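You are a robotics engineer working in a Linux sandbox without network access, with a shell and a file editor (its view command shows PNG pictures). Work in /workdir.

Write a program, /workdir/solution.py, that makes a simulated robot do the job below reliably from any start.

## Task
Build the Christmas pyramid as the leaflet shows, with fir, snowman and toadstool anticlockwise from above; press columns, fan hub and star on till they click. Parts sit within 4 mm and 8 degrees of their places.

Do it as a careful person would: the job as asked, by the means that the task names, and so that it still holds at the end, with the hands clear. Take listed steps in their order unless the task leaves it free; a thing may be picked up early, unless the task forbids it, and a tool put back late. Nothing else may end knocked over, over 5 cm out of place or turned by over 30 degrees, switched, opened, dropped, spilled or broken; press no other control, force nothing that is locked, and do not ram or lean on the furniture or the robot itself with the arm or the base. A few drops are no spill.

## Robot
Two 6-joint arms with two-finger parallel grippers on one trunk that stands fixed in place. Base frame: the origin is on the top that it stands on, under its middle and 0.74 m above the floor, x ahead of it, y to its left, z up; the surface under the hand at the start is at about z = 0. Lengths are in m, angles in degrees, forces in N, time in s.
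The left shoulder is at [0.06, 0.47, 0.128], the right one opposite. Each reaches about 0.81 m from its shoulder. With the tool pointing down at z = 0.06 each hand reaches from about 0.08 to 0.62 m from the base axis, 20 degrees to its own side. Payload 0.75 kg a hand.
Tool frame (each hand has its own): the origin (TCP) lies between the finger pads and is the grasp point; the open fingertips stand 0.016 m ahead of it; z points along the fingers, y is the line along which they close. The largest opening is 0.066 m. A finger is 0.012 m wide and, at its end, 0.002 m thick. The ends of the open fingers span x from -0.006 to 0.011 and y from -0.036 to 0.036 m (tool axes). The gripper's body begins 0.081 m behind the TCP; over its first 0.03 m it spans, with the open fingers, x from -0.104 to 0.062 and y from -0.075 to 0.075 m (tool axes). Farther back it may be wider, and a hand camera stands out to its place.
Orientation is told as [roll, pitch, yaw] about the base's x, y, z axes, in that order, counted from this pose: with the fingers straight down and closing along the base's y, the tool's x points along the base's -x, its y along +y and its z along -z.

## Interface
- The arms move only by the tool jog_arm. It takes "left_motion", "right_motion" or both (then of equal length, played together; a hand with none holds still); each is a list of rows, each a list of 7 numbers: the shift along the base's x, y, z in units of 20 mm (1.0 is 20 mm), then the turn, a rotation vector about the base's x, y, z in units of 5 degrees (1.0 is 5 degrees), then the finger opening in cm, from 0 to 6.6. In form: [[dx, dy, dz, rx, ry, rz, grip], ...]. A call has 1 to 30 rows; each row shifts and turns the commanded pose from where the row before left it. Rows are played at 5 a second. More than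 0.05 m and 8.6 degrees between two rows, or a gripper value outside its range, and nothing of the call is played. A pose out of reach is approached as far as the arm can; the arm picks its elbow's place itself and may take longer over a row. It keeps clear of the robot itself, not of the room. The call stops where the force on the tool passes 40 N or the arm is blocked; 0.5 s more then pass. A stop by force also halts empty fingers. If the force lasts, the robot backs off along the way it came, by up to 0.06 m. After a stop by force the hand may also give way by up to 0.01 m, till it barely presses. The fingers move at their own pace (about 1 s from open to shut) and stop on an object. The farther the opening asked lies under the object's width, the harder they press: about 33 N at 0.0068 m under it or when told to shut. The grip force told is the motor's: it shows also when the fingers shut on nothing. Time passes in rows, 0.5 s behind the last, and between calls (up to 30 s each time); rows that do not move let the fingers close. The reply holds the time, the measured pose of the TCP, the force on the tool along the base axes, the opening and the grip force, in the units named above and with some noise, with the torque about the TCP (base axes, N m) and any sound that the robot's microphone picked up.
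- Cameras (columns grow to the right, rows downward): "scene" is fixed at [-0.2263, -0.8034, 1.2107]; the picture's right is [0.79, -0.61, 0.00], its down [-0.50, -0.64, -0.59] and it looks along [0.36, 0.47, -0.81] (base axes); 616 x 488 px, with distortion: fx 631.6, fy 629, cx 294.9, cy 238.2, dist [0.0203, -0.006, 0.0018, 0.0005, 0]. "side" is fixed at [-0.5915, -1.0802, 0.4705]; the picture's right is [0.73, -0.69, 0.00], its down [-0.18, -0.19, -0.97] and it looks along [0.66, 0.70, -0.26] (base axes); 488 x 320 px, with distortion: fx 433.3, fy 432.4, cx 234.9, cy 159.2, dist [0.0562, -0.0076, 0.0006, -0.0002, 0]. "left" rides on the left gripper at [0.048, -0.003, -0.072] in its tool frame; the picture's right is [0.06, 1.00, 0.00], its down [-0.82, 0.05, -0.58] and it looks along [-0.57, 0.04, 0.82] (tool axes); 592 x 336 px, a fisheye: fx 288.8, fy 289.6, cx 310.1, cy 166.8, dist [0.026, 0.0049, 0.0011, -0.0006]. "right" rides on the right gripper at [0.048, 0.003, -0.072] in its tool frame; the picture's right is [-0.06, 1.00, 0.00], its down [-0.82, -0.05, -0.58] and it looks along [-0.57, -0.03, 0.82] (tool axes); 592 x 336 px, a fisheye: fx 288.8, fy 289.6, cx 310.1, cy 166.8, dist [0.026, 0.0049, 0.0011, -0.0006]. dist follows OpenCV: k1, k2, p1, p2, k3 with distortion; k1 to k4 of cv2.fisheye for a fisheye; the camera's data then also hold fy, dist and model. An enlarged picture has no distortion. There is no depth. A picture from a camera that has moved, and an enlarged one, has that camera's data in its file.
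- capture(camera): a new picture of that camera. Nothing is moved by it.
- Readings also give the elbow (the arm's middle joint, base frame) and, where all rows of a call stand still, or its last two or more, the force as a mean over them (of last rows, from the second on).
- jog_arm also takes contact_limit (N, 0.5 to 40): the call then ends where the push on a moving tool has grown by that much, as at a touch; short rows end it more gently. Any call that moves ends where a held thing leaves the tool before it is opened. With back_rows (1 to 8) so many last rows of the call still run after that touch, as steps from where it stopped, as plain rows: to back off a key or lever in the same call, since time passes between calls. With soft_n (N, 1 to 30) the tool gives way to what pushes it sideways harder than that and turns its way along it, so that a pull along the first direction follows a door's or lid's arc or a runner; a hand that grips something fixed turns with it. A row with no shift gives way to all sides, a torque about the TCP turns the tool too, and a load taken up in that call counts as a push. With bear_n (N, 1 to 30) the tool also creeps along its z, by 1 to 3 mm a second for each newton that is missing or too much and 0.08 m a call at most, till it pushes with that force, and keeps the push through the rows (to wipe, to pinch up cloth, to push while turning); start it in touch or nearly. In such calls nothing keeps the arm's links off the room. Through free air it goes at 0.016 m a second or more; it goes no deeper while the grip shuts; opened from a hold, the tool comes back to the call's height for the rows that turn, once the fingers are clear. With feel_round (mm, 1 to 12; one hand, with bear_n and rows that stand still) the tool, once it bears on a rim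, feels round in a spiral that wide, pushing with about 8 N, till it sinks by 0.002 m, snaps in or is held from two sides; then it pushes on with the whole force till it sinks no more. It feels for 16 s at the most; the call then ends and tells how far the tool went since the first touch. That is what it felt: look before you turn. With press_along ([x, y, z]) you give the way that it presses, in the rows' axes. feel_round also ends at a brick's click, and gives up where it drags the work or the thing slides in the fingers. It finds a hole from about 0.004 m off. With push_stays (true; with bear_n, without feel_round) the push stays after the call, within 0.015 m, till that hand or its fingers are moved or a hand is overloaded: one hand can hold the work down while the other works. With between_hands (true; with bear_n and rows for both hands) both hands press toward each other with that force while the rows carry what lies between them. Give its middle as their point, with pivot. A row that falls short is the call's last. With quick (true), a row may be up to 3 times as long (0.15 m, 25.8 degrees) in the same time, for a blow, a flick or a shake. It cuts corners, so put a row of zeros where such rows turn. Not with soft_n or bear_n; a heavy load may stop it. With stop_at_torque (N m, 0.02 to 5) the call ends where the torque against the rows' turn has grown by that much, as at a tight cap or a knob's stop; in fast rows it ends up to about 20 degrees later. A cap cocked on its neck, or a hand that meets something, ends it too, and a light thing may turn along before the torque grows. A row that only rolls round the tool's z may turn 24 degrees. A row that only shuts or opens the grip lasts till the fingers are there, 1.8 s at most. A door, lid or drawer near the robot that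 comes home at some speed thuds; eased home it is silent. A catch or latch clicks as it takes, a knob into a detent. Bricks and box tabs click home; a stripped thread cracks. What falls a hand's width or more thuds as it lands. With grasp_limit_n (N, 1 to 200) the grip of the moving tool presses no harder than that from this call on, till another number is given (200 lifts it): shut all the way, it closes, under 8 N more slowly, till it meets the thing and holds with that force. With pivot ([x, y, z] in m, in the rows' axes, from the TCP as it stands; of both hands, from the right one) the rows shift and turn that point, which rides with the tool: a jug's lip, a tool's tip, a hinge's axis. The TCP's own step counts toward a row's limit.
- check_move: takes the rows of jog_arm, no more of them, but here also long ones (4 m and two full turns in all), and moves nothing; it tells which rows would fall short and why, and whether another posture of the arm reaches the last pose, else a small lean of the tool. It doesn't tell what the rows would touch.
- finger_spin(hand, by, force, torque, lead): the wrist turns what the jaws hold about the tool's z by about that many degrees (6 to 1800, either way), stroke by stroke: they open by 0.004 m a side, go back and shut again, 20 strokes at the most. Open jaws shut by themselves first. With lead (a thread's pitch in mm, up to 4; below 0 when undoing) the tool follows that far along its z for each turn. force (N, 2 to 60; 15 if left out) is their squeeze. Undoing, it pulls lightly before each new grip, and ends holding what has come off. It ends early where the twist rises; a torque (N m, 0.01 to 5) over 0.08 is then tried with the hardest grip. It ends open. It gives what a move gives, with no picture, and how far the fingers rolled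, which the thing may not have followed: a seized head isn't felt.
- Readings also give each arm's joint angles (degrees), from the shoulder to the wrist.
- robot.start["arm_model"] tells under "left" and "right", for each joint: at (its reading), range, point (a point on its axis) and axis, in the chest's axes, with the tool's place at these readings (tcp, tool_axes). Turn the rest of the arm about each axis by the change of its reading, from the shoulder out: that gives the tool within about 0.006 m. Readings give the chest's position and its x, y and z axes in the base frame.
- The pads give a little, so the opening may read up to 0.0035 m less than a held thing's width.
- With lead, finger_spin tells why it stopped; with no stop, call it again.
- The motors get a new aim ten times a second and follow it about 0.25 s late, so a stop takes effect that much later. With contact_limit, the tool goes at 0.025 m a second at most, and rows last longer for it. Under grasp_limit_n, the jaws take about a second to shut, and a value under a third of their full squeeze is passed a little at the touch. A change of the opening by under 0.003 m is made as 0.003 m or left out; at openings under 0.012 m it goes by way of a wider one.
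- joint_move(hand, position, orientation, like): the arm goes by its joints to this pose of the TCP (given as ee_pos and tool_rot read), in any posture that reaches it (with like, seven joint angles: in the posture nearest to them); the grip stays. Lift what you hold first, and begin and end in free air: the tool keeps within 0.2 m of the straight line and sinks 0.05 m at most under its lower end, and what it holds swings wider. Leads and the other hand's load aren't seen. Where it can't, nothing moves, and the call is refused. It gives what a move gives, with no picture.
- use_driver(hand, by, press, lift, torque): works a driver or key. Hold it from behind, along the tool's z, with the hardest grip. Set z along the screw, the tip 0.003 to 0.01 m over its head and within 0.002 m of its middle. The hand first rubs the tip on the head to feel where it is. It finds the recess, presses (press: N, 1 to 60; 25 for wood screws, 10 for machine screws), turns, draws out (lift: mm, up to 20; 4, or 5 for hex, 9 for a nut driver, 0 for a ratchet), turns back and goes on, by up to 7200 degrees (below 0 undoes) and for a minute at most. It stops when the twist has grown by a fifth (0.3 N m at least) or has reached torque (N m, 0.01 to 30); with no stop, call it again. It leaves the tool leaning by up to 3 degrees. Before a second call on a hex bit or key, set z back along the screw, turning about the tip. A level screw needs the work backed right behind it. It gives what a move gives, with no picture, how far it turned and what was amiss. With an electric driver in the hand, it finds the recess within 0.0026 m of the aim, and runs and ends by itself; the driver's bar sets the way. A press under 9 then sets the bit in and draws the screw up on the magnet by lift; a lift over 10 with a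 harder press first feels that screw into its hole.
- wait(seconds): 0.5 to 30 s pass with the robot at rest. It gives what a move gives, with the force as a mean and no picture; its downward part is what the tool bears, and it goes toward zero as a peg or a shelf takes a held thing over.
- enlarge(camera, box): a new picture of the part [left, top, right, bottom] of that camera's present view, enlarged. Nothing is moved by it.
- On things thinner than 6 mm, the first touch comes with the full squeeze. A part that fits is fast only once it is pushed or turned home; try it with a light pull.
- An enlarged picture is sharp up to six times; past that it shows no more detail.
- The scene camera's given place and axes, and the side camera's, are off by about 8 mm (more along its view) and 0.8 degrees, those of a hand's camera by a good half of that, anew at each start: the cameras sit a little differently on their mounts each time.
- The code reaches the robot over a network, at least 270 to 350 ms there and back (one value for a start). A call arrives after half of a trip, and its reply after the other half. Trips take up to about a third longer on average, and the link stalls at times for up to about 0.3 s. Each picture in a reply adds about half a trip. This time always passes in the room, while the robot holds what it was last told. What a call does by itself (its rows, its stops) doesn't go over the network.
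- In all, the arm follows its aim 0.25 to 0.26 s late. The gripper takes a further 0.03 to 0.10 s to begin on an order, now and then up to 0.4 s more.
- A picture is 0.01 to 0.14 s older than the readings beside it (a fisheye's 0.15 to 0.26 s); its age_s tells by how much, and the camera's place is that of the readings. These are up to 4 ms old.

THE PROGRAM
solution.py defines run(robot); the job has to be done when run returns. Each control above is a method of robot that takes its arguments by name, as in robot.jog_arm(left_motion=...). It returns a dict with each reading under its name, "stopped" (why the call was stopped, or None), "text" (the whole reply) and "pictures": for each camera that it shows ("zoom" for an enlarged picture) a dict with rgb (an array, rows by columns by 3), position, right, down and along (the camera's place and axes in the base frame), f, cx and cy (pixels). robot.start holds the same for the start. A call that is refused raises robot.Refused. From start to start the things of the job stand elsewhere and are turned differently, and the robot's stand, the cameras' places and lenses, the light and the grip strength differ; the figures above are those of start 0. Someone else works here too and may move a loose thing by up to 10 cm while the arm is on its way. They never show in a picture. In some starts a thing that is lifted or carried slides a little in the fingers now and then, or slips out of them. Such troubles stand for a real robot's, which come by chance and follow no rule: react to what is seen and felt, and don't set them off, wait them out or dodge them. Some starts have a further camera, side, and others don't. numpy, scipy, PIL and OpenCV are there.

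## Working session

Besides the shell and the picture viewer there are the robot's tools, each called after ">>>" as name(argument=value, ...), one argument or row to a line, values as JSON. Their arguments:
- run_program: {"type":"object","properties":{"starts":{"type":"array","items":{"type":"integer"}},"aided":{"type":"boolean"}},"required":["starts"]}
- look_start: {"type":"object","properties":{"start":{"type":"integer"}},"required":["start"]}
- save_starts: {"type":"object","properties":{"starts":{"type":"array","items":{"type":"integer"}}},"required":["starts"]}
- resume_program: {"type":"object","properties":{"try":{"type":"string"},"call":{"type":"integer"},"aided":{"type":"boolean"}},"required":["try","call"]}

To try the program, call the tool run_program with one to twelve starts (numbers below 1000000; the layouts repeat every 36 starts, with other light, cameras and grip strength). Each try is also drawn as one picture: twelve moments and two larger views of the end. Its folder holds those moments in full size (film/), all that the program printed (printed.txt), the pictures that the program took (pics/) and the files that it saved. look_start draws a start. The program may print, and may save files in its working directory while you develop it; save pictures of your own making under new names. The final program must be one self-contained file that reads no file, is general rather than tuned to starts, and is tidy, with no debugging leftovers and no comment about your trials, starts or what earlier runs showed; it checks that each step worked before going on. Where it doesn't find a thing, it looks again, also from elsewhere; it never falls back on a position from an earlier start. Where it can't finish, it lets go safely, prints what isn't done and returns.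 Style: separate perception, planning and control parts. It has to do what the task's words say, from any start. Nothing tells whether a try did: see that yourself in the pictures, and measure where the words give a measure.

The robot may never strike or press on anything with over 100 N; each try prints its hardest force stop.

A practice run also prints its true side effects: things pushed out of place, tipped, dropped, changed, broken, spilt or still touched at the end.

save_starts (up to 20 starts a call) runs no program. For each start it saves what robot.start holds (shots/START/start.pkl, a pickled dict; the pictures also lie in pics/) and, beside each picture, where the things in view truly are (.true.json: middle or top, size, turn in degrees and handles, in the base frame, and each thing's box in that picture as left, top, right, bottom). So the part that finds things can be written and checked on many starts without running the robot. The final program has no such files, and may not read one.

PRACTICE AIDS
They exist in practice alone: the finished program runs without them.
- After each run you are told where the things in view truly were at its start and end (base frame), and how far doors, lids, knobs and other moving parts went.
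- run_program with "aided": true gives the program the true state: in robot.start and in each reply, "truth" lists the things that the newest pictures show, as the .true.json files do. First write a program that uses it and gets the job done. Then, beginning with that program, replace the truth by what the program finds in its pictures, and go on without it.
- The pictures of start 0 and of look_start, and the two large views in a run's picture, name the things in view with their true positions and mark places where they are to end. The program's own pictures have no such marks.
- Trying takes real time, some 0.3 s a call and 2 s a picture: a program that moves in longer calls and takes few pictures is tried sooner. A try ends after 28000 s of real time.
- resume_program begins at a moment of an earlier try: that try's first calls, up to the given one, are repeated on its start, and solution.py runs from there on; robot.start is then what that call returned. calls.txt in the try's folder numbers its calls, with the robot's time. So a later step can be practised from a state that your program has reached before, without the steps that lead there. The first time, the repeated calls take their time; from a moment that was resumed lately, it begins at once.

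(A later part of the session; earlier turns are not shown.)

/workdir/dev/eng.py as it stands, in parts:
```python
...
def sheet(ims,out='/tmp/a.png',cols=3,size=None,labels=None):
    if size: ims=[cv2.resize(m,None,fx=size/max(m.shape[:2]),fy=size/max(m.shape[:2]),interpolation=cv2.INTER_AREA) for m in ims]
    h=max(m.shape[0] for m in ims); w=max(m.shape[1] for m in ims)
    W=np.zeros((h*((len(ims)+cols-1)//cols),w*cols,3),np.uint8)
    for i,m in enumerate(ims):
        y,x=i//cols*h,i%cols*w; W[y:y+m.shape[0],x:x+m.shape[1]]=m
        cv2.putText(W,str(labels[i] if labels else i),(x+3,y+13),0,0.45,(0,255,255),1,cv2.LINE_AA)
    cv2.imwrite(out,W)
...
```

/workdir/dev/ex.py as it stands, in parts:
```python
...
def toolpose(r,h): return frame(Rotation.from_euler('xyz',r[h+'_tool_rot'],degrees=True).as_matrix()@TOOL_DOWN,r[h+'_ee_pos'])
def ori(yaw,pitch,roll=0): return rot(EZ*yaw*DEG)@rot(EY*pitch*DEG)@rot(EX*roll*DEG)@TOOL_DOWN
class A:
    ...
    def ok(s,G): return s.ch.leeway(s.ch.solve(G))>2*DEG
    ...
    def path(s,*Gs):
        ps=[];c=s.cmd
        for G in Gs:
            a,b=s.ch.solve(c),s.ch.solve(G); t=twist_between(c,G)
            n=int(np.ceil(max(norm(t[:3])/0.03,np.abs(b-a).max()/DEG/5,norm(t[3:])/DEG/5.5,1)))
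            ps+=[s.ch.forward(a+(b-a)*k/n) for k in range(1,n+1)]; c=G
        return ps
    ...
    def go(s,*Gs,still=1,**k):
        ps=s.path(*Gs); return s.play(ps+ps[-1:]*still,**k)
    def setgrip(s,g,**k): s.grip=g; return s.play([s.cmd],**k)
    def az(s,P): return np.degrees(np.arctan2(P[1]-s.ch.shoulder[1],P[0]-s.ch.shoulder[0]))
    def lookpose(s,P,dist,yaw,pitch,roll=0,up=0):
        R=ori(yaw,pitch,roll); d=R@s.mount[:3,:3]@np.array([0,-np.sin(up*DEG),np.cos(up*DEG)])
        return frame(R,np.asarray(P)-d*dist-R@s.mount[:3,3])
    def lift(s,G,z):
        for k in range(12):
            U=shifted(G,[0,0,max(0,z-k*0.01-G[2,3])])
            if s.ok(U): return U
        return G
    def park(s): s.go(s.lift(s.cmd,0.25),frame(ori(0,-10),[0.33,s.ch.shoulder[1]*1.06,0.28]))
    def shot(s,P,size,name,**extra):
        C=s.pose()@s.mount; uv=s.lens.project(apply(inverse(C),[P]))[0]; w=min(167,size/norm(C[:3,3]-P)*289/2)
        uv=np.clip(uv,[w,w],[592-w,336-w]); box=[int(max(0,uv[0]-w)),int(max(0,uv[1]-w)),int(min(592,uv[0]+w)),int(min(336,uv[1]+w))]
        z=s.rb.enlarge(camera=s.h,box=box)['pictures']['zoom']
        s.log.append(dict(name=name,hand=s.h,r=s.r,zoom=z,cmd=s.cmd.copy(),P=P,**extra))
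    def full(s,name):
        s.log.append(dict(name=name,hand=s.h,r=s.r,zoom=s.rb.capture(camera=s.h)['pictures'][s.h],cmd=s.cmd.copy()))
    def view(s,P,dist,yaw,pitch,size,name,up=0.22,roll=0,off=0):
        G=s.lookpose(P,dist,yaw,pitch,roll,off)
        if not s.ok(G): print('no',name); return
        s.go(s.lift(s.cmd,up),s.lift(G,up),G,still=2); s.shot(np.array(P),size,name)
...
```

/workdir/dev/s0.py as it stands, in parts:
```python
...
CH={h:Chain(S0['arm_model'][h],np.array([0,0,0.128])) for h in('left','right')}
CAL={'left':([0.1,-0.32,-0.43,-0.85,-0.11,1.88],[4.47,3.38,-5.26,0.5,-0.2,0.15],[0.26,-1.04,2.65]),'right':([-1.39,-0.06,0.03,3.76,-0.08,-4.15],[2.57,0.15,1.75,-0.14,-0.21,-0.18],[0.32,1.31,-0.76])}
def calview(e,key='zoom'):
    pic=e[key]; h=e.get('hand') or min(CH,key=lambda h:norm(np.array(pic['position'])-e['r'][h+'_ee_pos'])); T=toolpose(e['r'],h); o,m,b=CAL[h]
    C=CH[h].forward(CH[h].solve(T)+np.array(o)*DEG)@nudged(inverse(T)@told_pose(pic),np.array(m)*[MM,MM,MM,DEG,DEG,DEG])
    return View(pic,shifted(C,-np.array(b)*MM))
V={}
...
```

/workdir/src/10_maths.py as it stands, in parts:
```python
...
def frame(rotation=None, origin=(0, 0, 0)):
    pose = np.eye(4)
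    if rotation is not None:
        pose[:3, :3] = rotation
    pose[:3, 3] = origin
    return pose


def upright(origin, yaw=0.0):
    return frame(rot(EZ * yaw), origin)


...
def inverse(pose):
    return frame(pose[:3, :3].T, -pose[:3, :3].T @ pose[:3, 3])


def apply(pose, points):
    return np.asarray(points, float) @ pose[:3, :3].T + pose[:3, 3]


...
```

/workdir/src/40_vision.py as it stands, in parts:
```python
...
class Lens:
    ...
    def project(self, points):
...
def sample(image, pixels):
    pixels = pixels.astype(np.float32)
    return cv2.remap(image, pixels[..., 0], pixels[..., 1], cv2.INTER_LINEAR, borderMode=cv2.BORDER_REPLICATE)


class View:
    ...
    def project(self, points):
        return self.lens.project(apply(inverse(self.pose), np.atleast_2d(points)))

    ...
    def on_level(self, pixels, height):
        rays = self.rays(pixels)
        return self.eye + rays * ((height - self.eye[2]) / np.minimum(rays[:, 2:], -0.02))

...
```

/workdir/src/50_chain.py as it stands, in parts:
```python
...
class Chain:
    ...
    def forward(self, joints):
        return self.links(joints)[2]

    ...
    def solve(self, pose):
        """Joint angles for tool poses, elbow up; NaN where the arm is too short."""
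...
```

View /tmp/a.png

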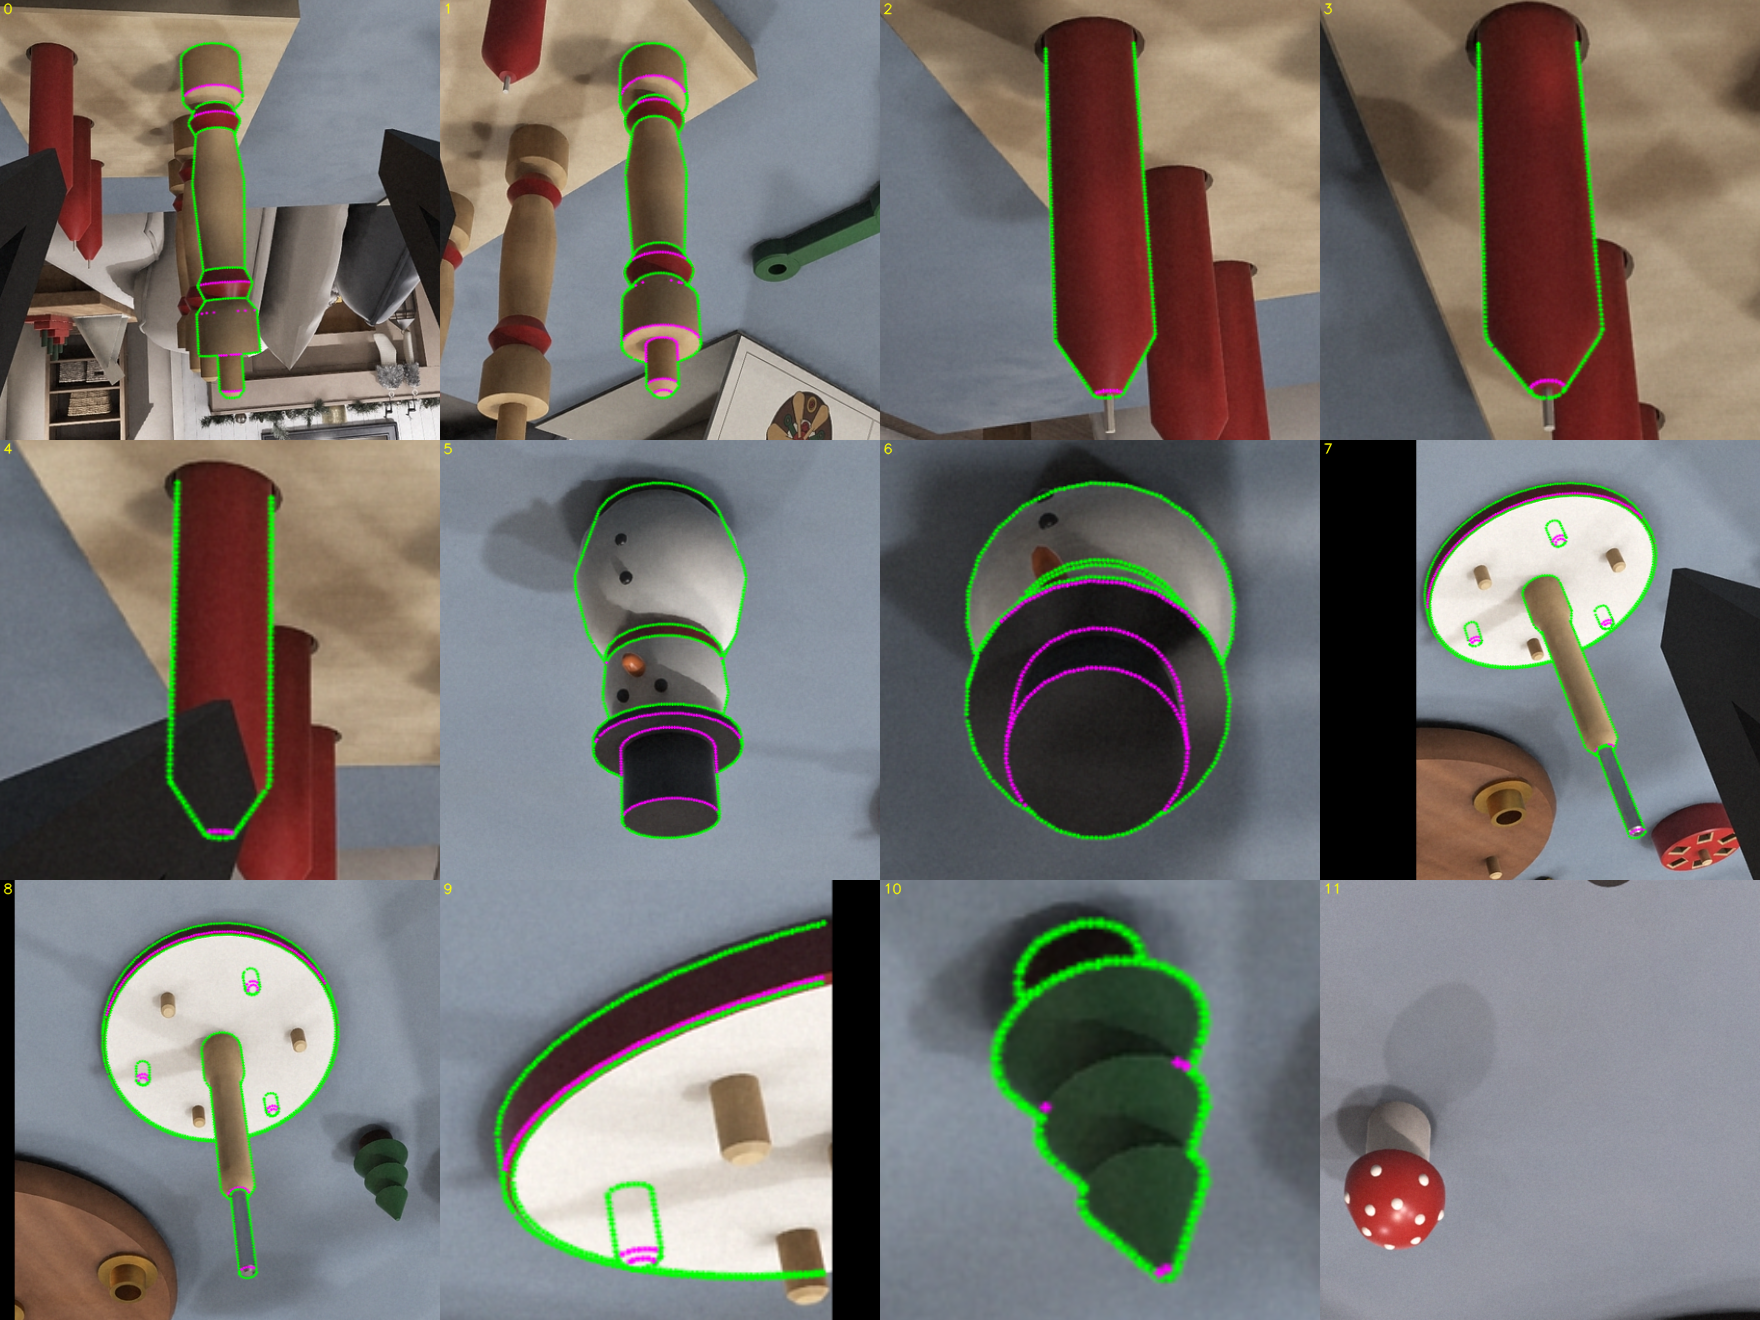

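```bash
cd /workdir/dev; python - <<'E'
from s0 import *
import collections
S=collections.defaultdict(set)
for i in range(20):
    for f in glob.glob(f'/workdir/shots/{i}/pics/*.true.json'):
        for t in json.load(open(f))['things']: S[t['name']].add(tuple(t['size']))
print(dict(S))
def top(v,c,z,w,yaw=0,n=600):
    a,b=np.meshgrid(np.linspace(-w,w,n),np.linspace(w,-w,n)); X=apply(upright([c[0],c[1],z*MM],yaw*DEG),np.c_[a.ravel(),b.ravel(),0*a.ravel()]*MM)
    im=sample(np.ascontiguousarray(v.rgb[...,::-1]),v.project(X).reshape(n,n,2))
    for k in range(-int(w//5)*5,int(w)+1,5):
        p=int((k+w)/2/w*(n-1)); cv2.line(im,(p,0),(p,8),(0,255,255)); cv2.line(im,(0,n-1-p),(8,n-1-p),(0,255,255))
        if k%10==0: cv2.putText(im,str(k),(p-8,22),0,0.35,(0,255,255)); cv2.putText(im,str(k),(10,n+3-p),0,0.35,(0,255,255))
    return im
c=V['hub5'].on_level([[349,392]],0.02)[0]; print(c, V['hub8'].on_level([[360,390]],0.02)); s=V['star5'].on_level([[380,390]],0.008)[0]; print(s)
for z in (16,18,20,22): print(z,V['hub5'].on_level([[349,422]],z*MM+0.01)[0],V['hub8'].on_level([[359,470]],z*MM+0.01)[0])
sheet([top(V['turn5'],[.136,-.142],6.5,55),top(V['hub5'],c,20,30),top(V['yoke5'],[.374,-.258],11,90),top(V['vane15'],[.267,.268],4,55,153),top(V['vane_r5'],[.427,.34],36,55,0),top(V['star5'],s,8,30)],'/tmp/a.png')
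for n in ['vane15','vane25','vane_r5','star5']: print(n,V[n].eye,V[n].on_level([[296,296]],0))
E
```

```text
{'round pyramid base': {(0.21, 0.21, 0.045)}, 'spindle turntable': {(0.103, 0.103, 0.135)}, 'little fir': {(0.028, 0.028, 0.055)}, 'little snowman': {(0.027, 0.027, 0.052)}, 'little toadstool': {(0.028, 0.028, 0.041)}, 'thin taper': {(0.014, 0.014, 0.068)}, 'three-armed yoke': {(0.143, 0.127, 0.011)}, 'fan vane': {(0.095, 0.04, 0.036)}, 'turned column': {(0.022, 0.022, 0.118)}}
[0.192 0.152 0.02 ] [[0.191 0.153 0.02 ]]
[0.323 0.128 0.008]
16 [0.192 0.15  0.026] [0.195 0.144 0.026]
18 [0.192 0.151 0.028] [0.194 0.147 0.028]
20 [0.191 0.152 0.03 ] [0.193 0.15  0.03 ]
22 [0.191 0.153 0.032] [0.191 0.153 0.032]
vane15 [0.231 0.295 0.171] [[0.269 0.263 0.   ]]
vane25 [0.194 0.399 0.173] [[0.241 0.383 0.   ]]
vane_r5 [0.359 0.364 0.183] [[0.443 0.332 0.   ]]
star5 [0.258 0.183 0.145] [[0.304 0.128 0.   ]]
```

View /tmp/a.png

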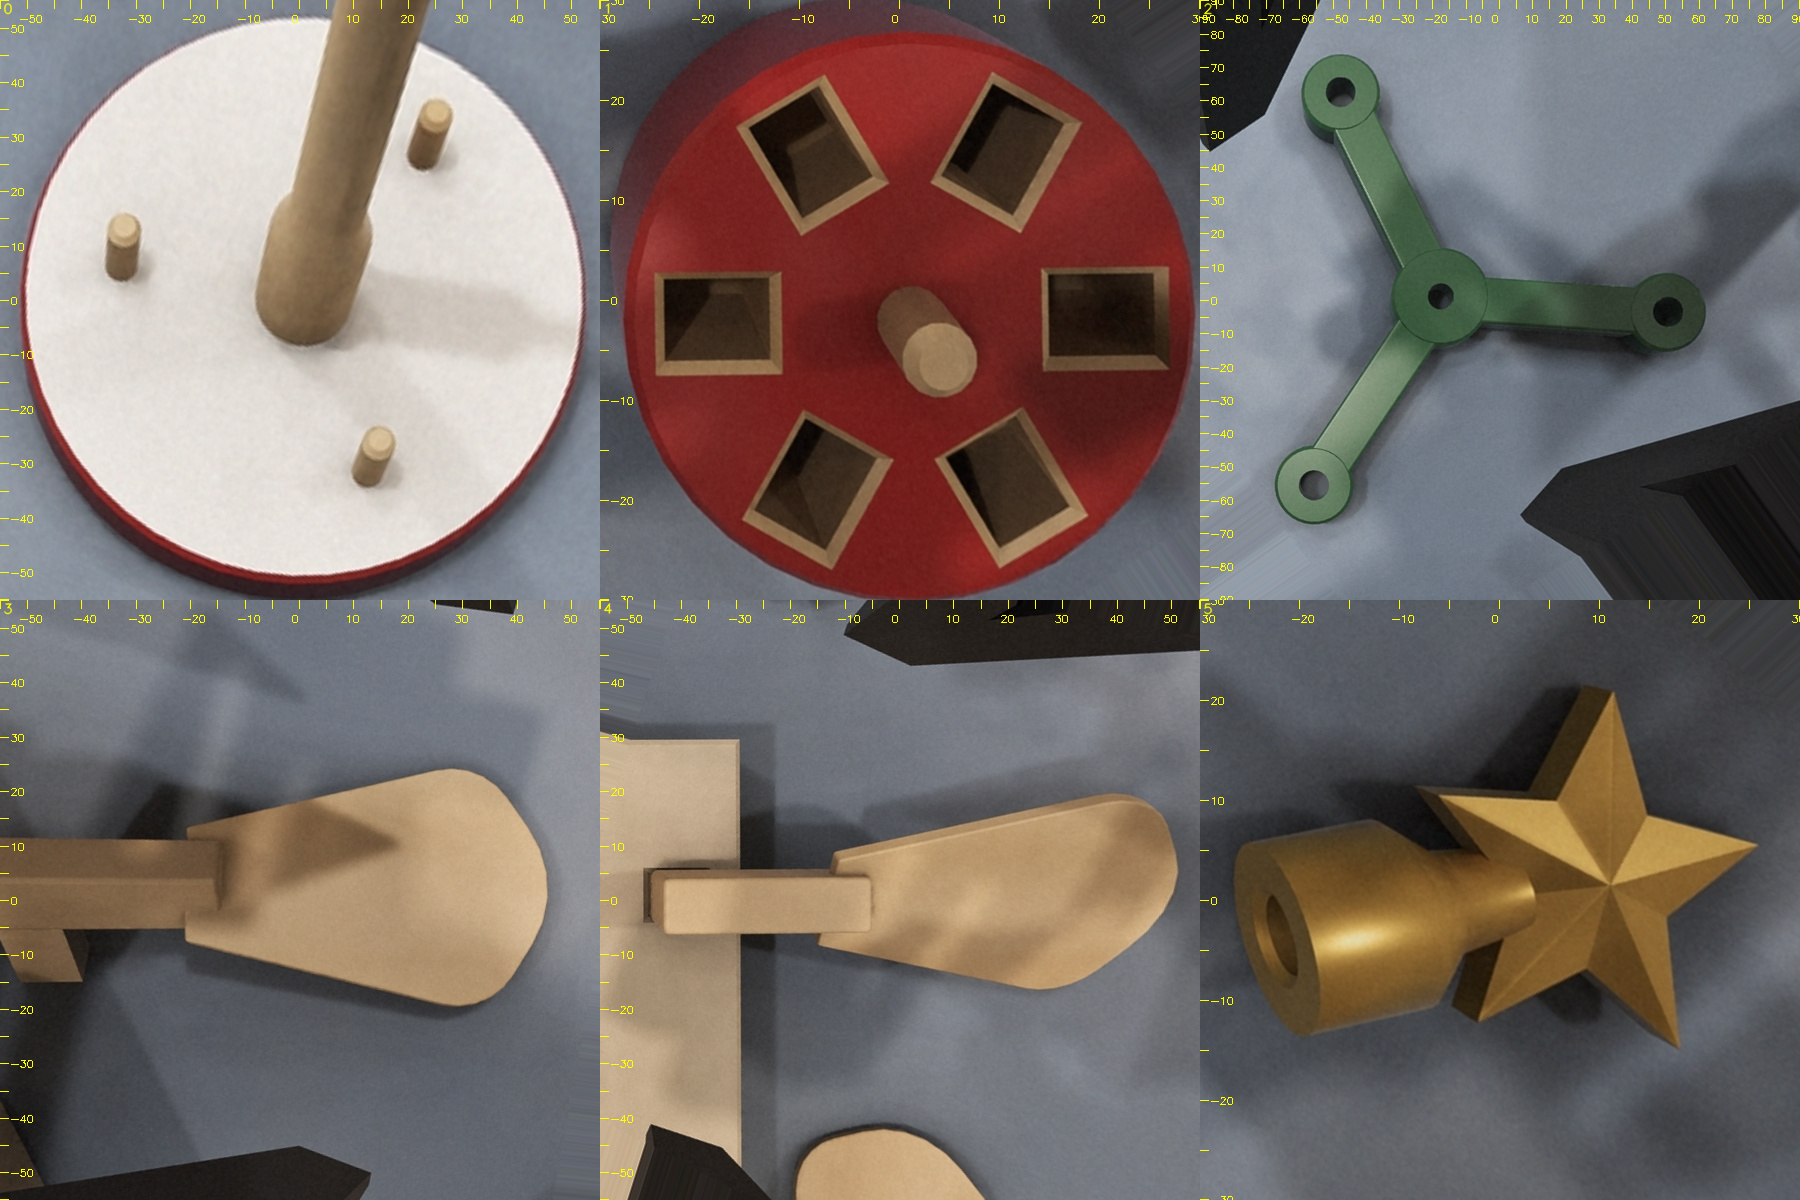

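```bash
cd /workdir
cat > solution.py <<'E'
import sys; sys.path.insert(0,'/workdir/dev')
from ex import *
def run(robot):
    log=[]
    try: main(robot,log)
    finally: pickle.dump(log,open('log.pkl','wb'))
def main(robot,log):
    R=A(robot,'right',log,400); L=A(robot,'left',log,400)
    R.park()
    def views(a,P,size,name,dirs,dist=0.22):
        for dy,pitch,off in dirs:
            a.view(np.array(P),dist,a.az(P)+dy,pitch,size,name,off=off,up=0.2)
    views(L,[.427,.34,.03],0.13,'vaneb',[(-65,-25,-5),(19,-25,-5),(75,-15,-10),(0,10,12)])
    views(L,[.267,.268,.008],0.13,'vanel',[(-70,-20,-5),(15,-25,-5),(100,-10,-10),(0,10,12)])
    views(L,[.32,.127,.008],0.07,'star',[(-30,-20,-5),(20,-22,-5),(65,-20,-5),(120,0,0),(0,15,12)])
    views(L,[.191,.153,.012],0.08,'hub',[(0,-28,-8),(-40,-10,0)])
    views(L,[.36,.32,.0],0.3,'block',[(0,0,10),(60,-5,5)],0.28)
    for P in ([.5,.2,.1],[.55,0,.1]):
        G=L.lookpose(np.array(P),0.36,L.az(P),-20); 
        if L.ok(G): L.go(L.lift(L.cmd,0.25),G,still=2); L.full('leaflet')
    L.park()
    views(R,[.2,-.526,.02],0.07,'toad',[(100,0,-10),(-70,-15,-10),(-100,0,-10)],0.2)
    views(R,[.082,-.054,.027],0.08,'fir',[(0,-25,-5),(20,-20,-10)],0.24)
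    views(R,[.43,-.43,.02],0.26,'rack',[(0,10,12)],0.33)
    R.park()
    R.go(frame(ori(45,0),[0.3,-0.12,0.2])); R.setgrip(2.5)
    for yaw in (0,90,45,-45):
        R.go(frame(ori(yaw,0),[0.3,-0.12,0.2]),still=2)
        P=np.array([0.3,-0.12,0.25]); G=L.lookpose(P,0.27,-70,-50,0,3)
        if L.ok(G): L.go(G,still=2); L.shot(P,0.3,'grip'); L.shot(P-[0,0,.03],0.11,'gripz')
E
```

```text
(no output)
```

>>> run_program(
  starts=[0],
)

```text
start 0: the program ran to its end; ended at 225 s after 80 calls; force stops 0; side effects: none; picture: runs/009_start0/film.png
truly, at the start (base frame, m): round pyramid base middle [0.318, -0.042, 0.023], turned -90.0 degrees; spindle turntable middle [0.136, -0.144, 0.068], turned -100.0 degrees; little fir middle [0.082, -0.054, 0.028], turned 179.0 degrees; little snowman middle [0.164, -0.294, 0.026], turned -10.0 degrees; little toadstool middle [0.2, -0.526, 0.021], turned 90.0 degrees; thin taper middle [0.377, -0.455, 0.04], turned -94.0 degrees; thin taper middle [0.432, -0.459, 0.04], turned -94.0 degrees; thin taper middle [0.487, -0.462, 0.04], turned -94.0 degrees; three-armed yoke middle [0.374, -0.258, 0.006], turned -94.0 degrees; fan vane middle [0.237, 0.387, 0.008], turned -71.0 degrees; fan vane middle [0.427, 0.34, 0.03], turned 0.0 degrees; fan vane middle [0.123, 0.239, 0.008], turned 178.0 degrees; fan vane middle [0.429, 0.236, 0.008], turned 69.0 degrees; fan vane middle [0.267, 0.268, 0.008], turned 153.0 degrees; fan vane middle [0.464, 0.425, 0.008], turned 10.0 degrees; turned column middle [0.38, -0.399, 0.078], turned -94.0 degrees
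truly, at the end (base frame, m): round pyramid base middle [0.318, -0.042, 0.023], turned -90.0 degrees; spindle turntable middle [0.136, -0.144, 0.068], turned -100.0 degrees; little fir middle [0.082, -0.054, 0.028], turned 179.0 degrees; little snowman middle [0.164, -0.294, 0.026], turned -10.0 degrees; little toadstool middle [0.2, -0.526, 0.021], turned 90.0 degrees; thin taper middle [0.377, -0.455, 0.04], turned -94.0 degrees; thin taper middle [0.432, -0.459, 0.04], turned -94.0 degrees; thin taper middle [0.487, -0.462, 0.04], turned -94.0 degrees; three-armed yoke middle [0.374, -0.258, 0.006], turned -94.0 degrees; fan vane middle [0.237, 0.387, 0.008], turned -71.0 degrees; fan vane middle [0.427, 0.34, 0.03], turned 0.0 degrees; fan vane middle [0.123, 0.239, 0.008], turned 178.0 degrees; fan vane middle [0.429, 0.236, 0.008], turned 69.0 degrees; fan vane middle [0.267, 0.268, 0.008], turned 153.0 degrees; fan vane middle [0.464, 0.425, 0.008], turned 10.0 degrees; turned column middle [0.38, -0.399, 0.078], turned -94.0 degrees
STOP None ["left hand out of reach, approached as far as the arm can: row 9 (row 9: the arm would meet the robot's body; short by 0.002 m and 3.0 degrees)"]
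STOP None ["left hand out of reach, approached as far as the arm can: row 15 (row 15: the arm would meet the robot's body; short by 0.007 m and 3.0 degrees)"]
STOP None ["right hand out of reach, approached as far as the arm can: row 4 (row 4: the arm would meet the robot's body; short by 0.006 m and 0.0 degrees)"]
STOP None ["right hand out of reach, approached as far as the arm can: row 30 (row 30: the arm would meet the robot's body; short by 0.014 m and 7.0 degrees)"]
```

```bash
cd /workdir/dev; python - <<'E'
from eng import *
L=pickle.load(open('/workdir/runs/009_start0/log.pkl','rb'))
A=[e for e in L if not e['name'].startswith('grip')]; B=[e for e in L if e['name'].startswith('grip')]
sheet([e['zoom']['rgb'][...,::-1] for e in A],'/tmp/a.png',cols=5,size=370,labels=[f"{i} {e['name']}" for i,e in enumerate(A)])
sheet([e['zoom']['rgb'][...,::-1] for e in B],'/tmp/b.png',cols=4,size=400,labels=[e['name'] for e in B])
E
```

```text
(no output)
```

View /tmp/a.png

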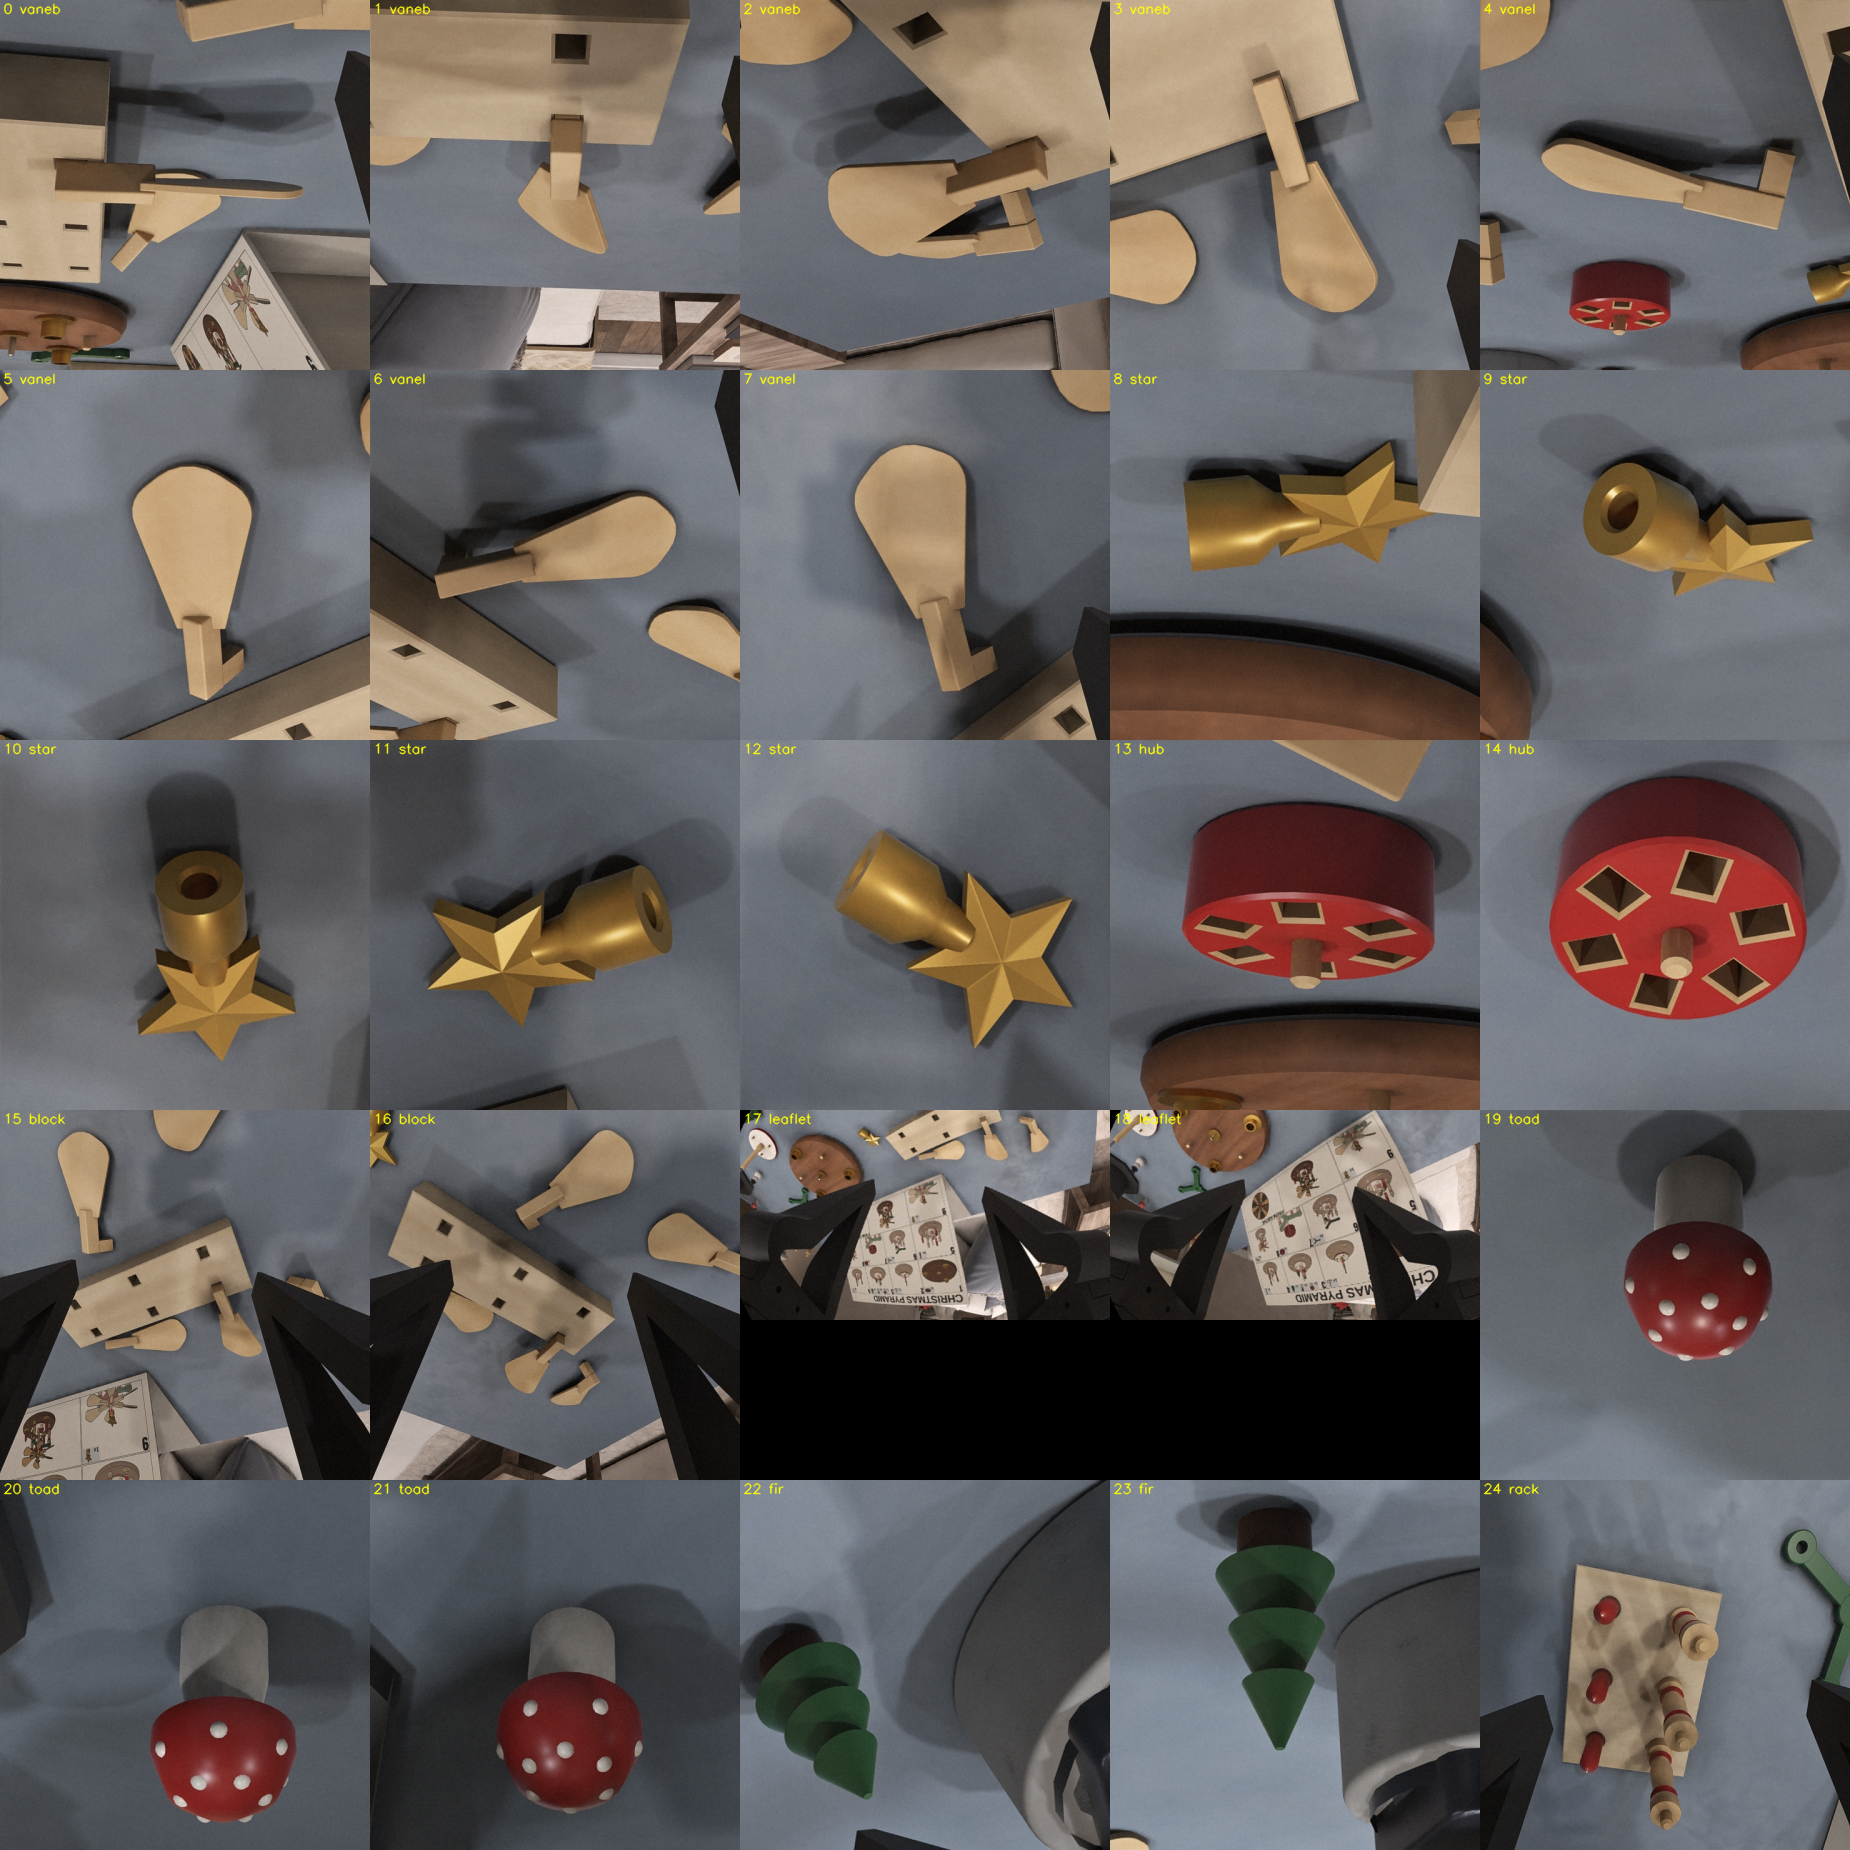

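View /tmp/b.png

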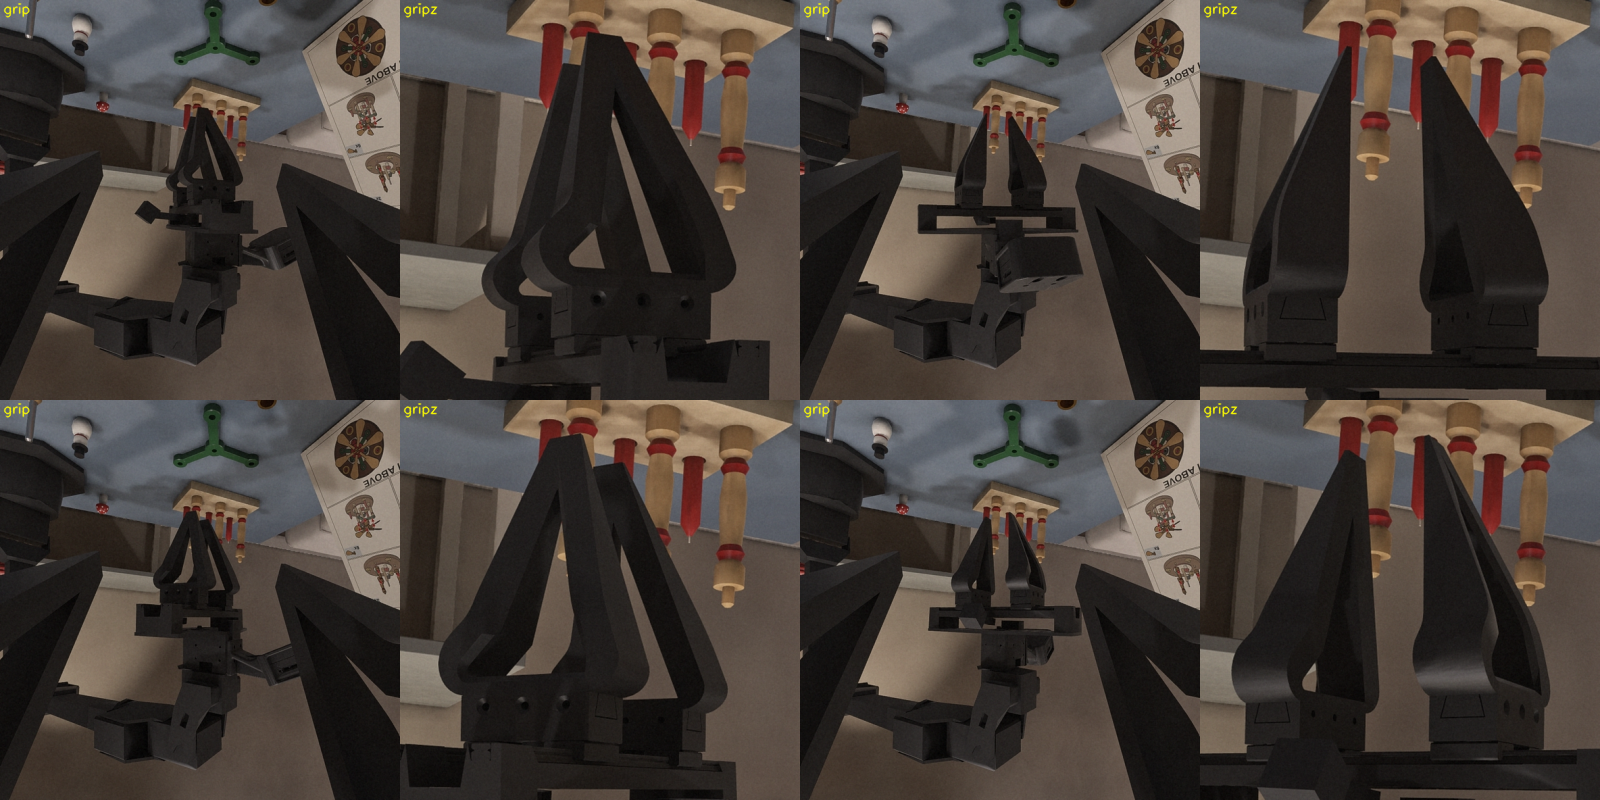

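```bash
cd /workdir/dev; cat >> s0.py <<'E'
L9=pickle.load(open('/workdir/runs/009_start0/log.pkl','rb'))
for i,e in enumerate(L9): V[i]=calview(e)
def plane(v,pose,xr,yr,ppm,gamma=1,step=10):
    a,b=np.meshgrid(np.arange(*xr,1/ppm),np.arange(yr[1],yr[0],-1/ppm)); X=apply(pose,np.c_[a.ravel(),b.ravel(),0*a.ravel()]*MM)
    im=sample(np.ascontiguousarray(v.rgb[...,::-1]),v.project(X).reshape(a.shape+(2,))); im=(255*(im/255.)**gamma).astype(np.uint8)
    for k in range(-400,400,step):
        p=int((k-xr[0])*ppm); q=int((yr[1]-k)*ppm); cv2.line(im,(p,0),(p,8),(0,255,255)); cv2.line(im,(0,q),(8,q),(0,255,255))
        if k%(2*step)==0: cv2.putText(im,str(k),(p-8,22),0,0.35,(0,255,255)); cv2.putText(im,str(k),(10,q+4),0,0.35,(0,255,255))
    return im
E
python - <<'E'
from s0 import *
ims=[]
for i,e in enumerate(L9):
    if e['name']!='grip': continue
    T=toolpose(e['r'],'right'); T=CH['right'].forward(CH['right'].solve(T)+np.array(CAL['right'][0])*DEG); print(i,apply(inverse(T),V[i].eye)*1e3)
    eye=apply(inverse(T),V[i].eye); R=np.c_[EX,-EZ,EY] if abs(eye[1])>abs(eye[0]) else np.c_[EY,-EZ,-EX]
    ims.append(plane(V[i],T@frame(R),(-130,130),(-30,260),3,0.55))
sheet(ims[:2],'/tmp/a.png',cols=2)
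E
```

```text
25 [ 84.703 261.683 -86.272]
27 [-260.812   83.245  -82.195]
29 [-126.065  242.172  -81.314]
31 [243.944 125.232 -87.226]
```

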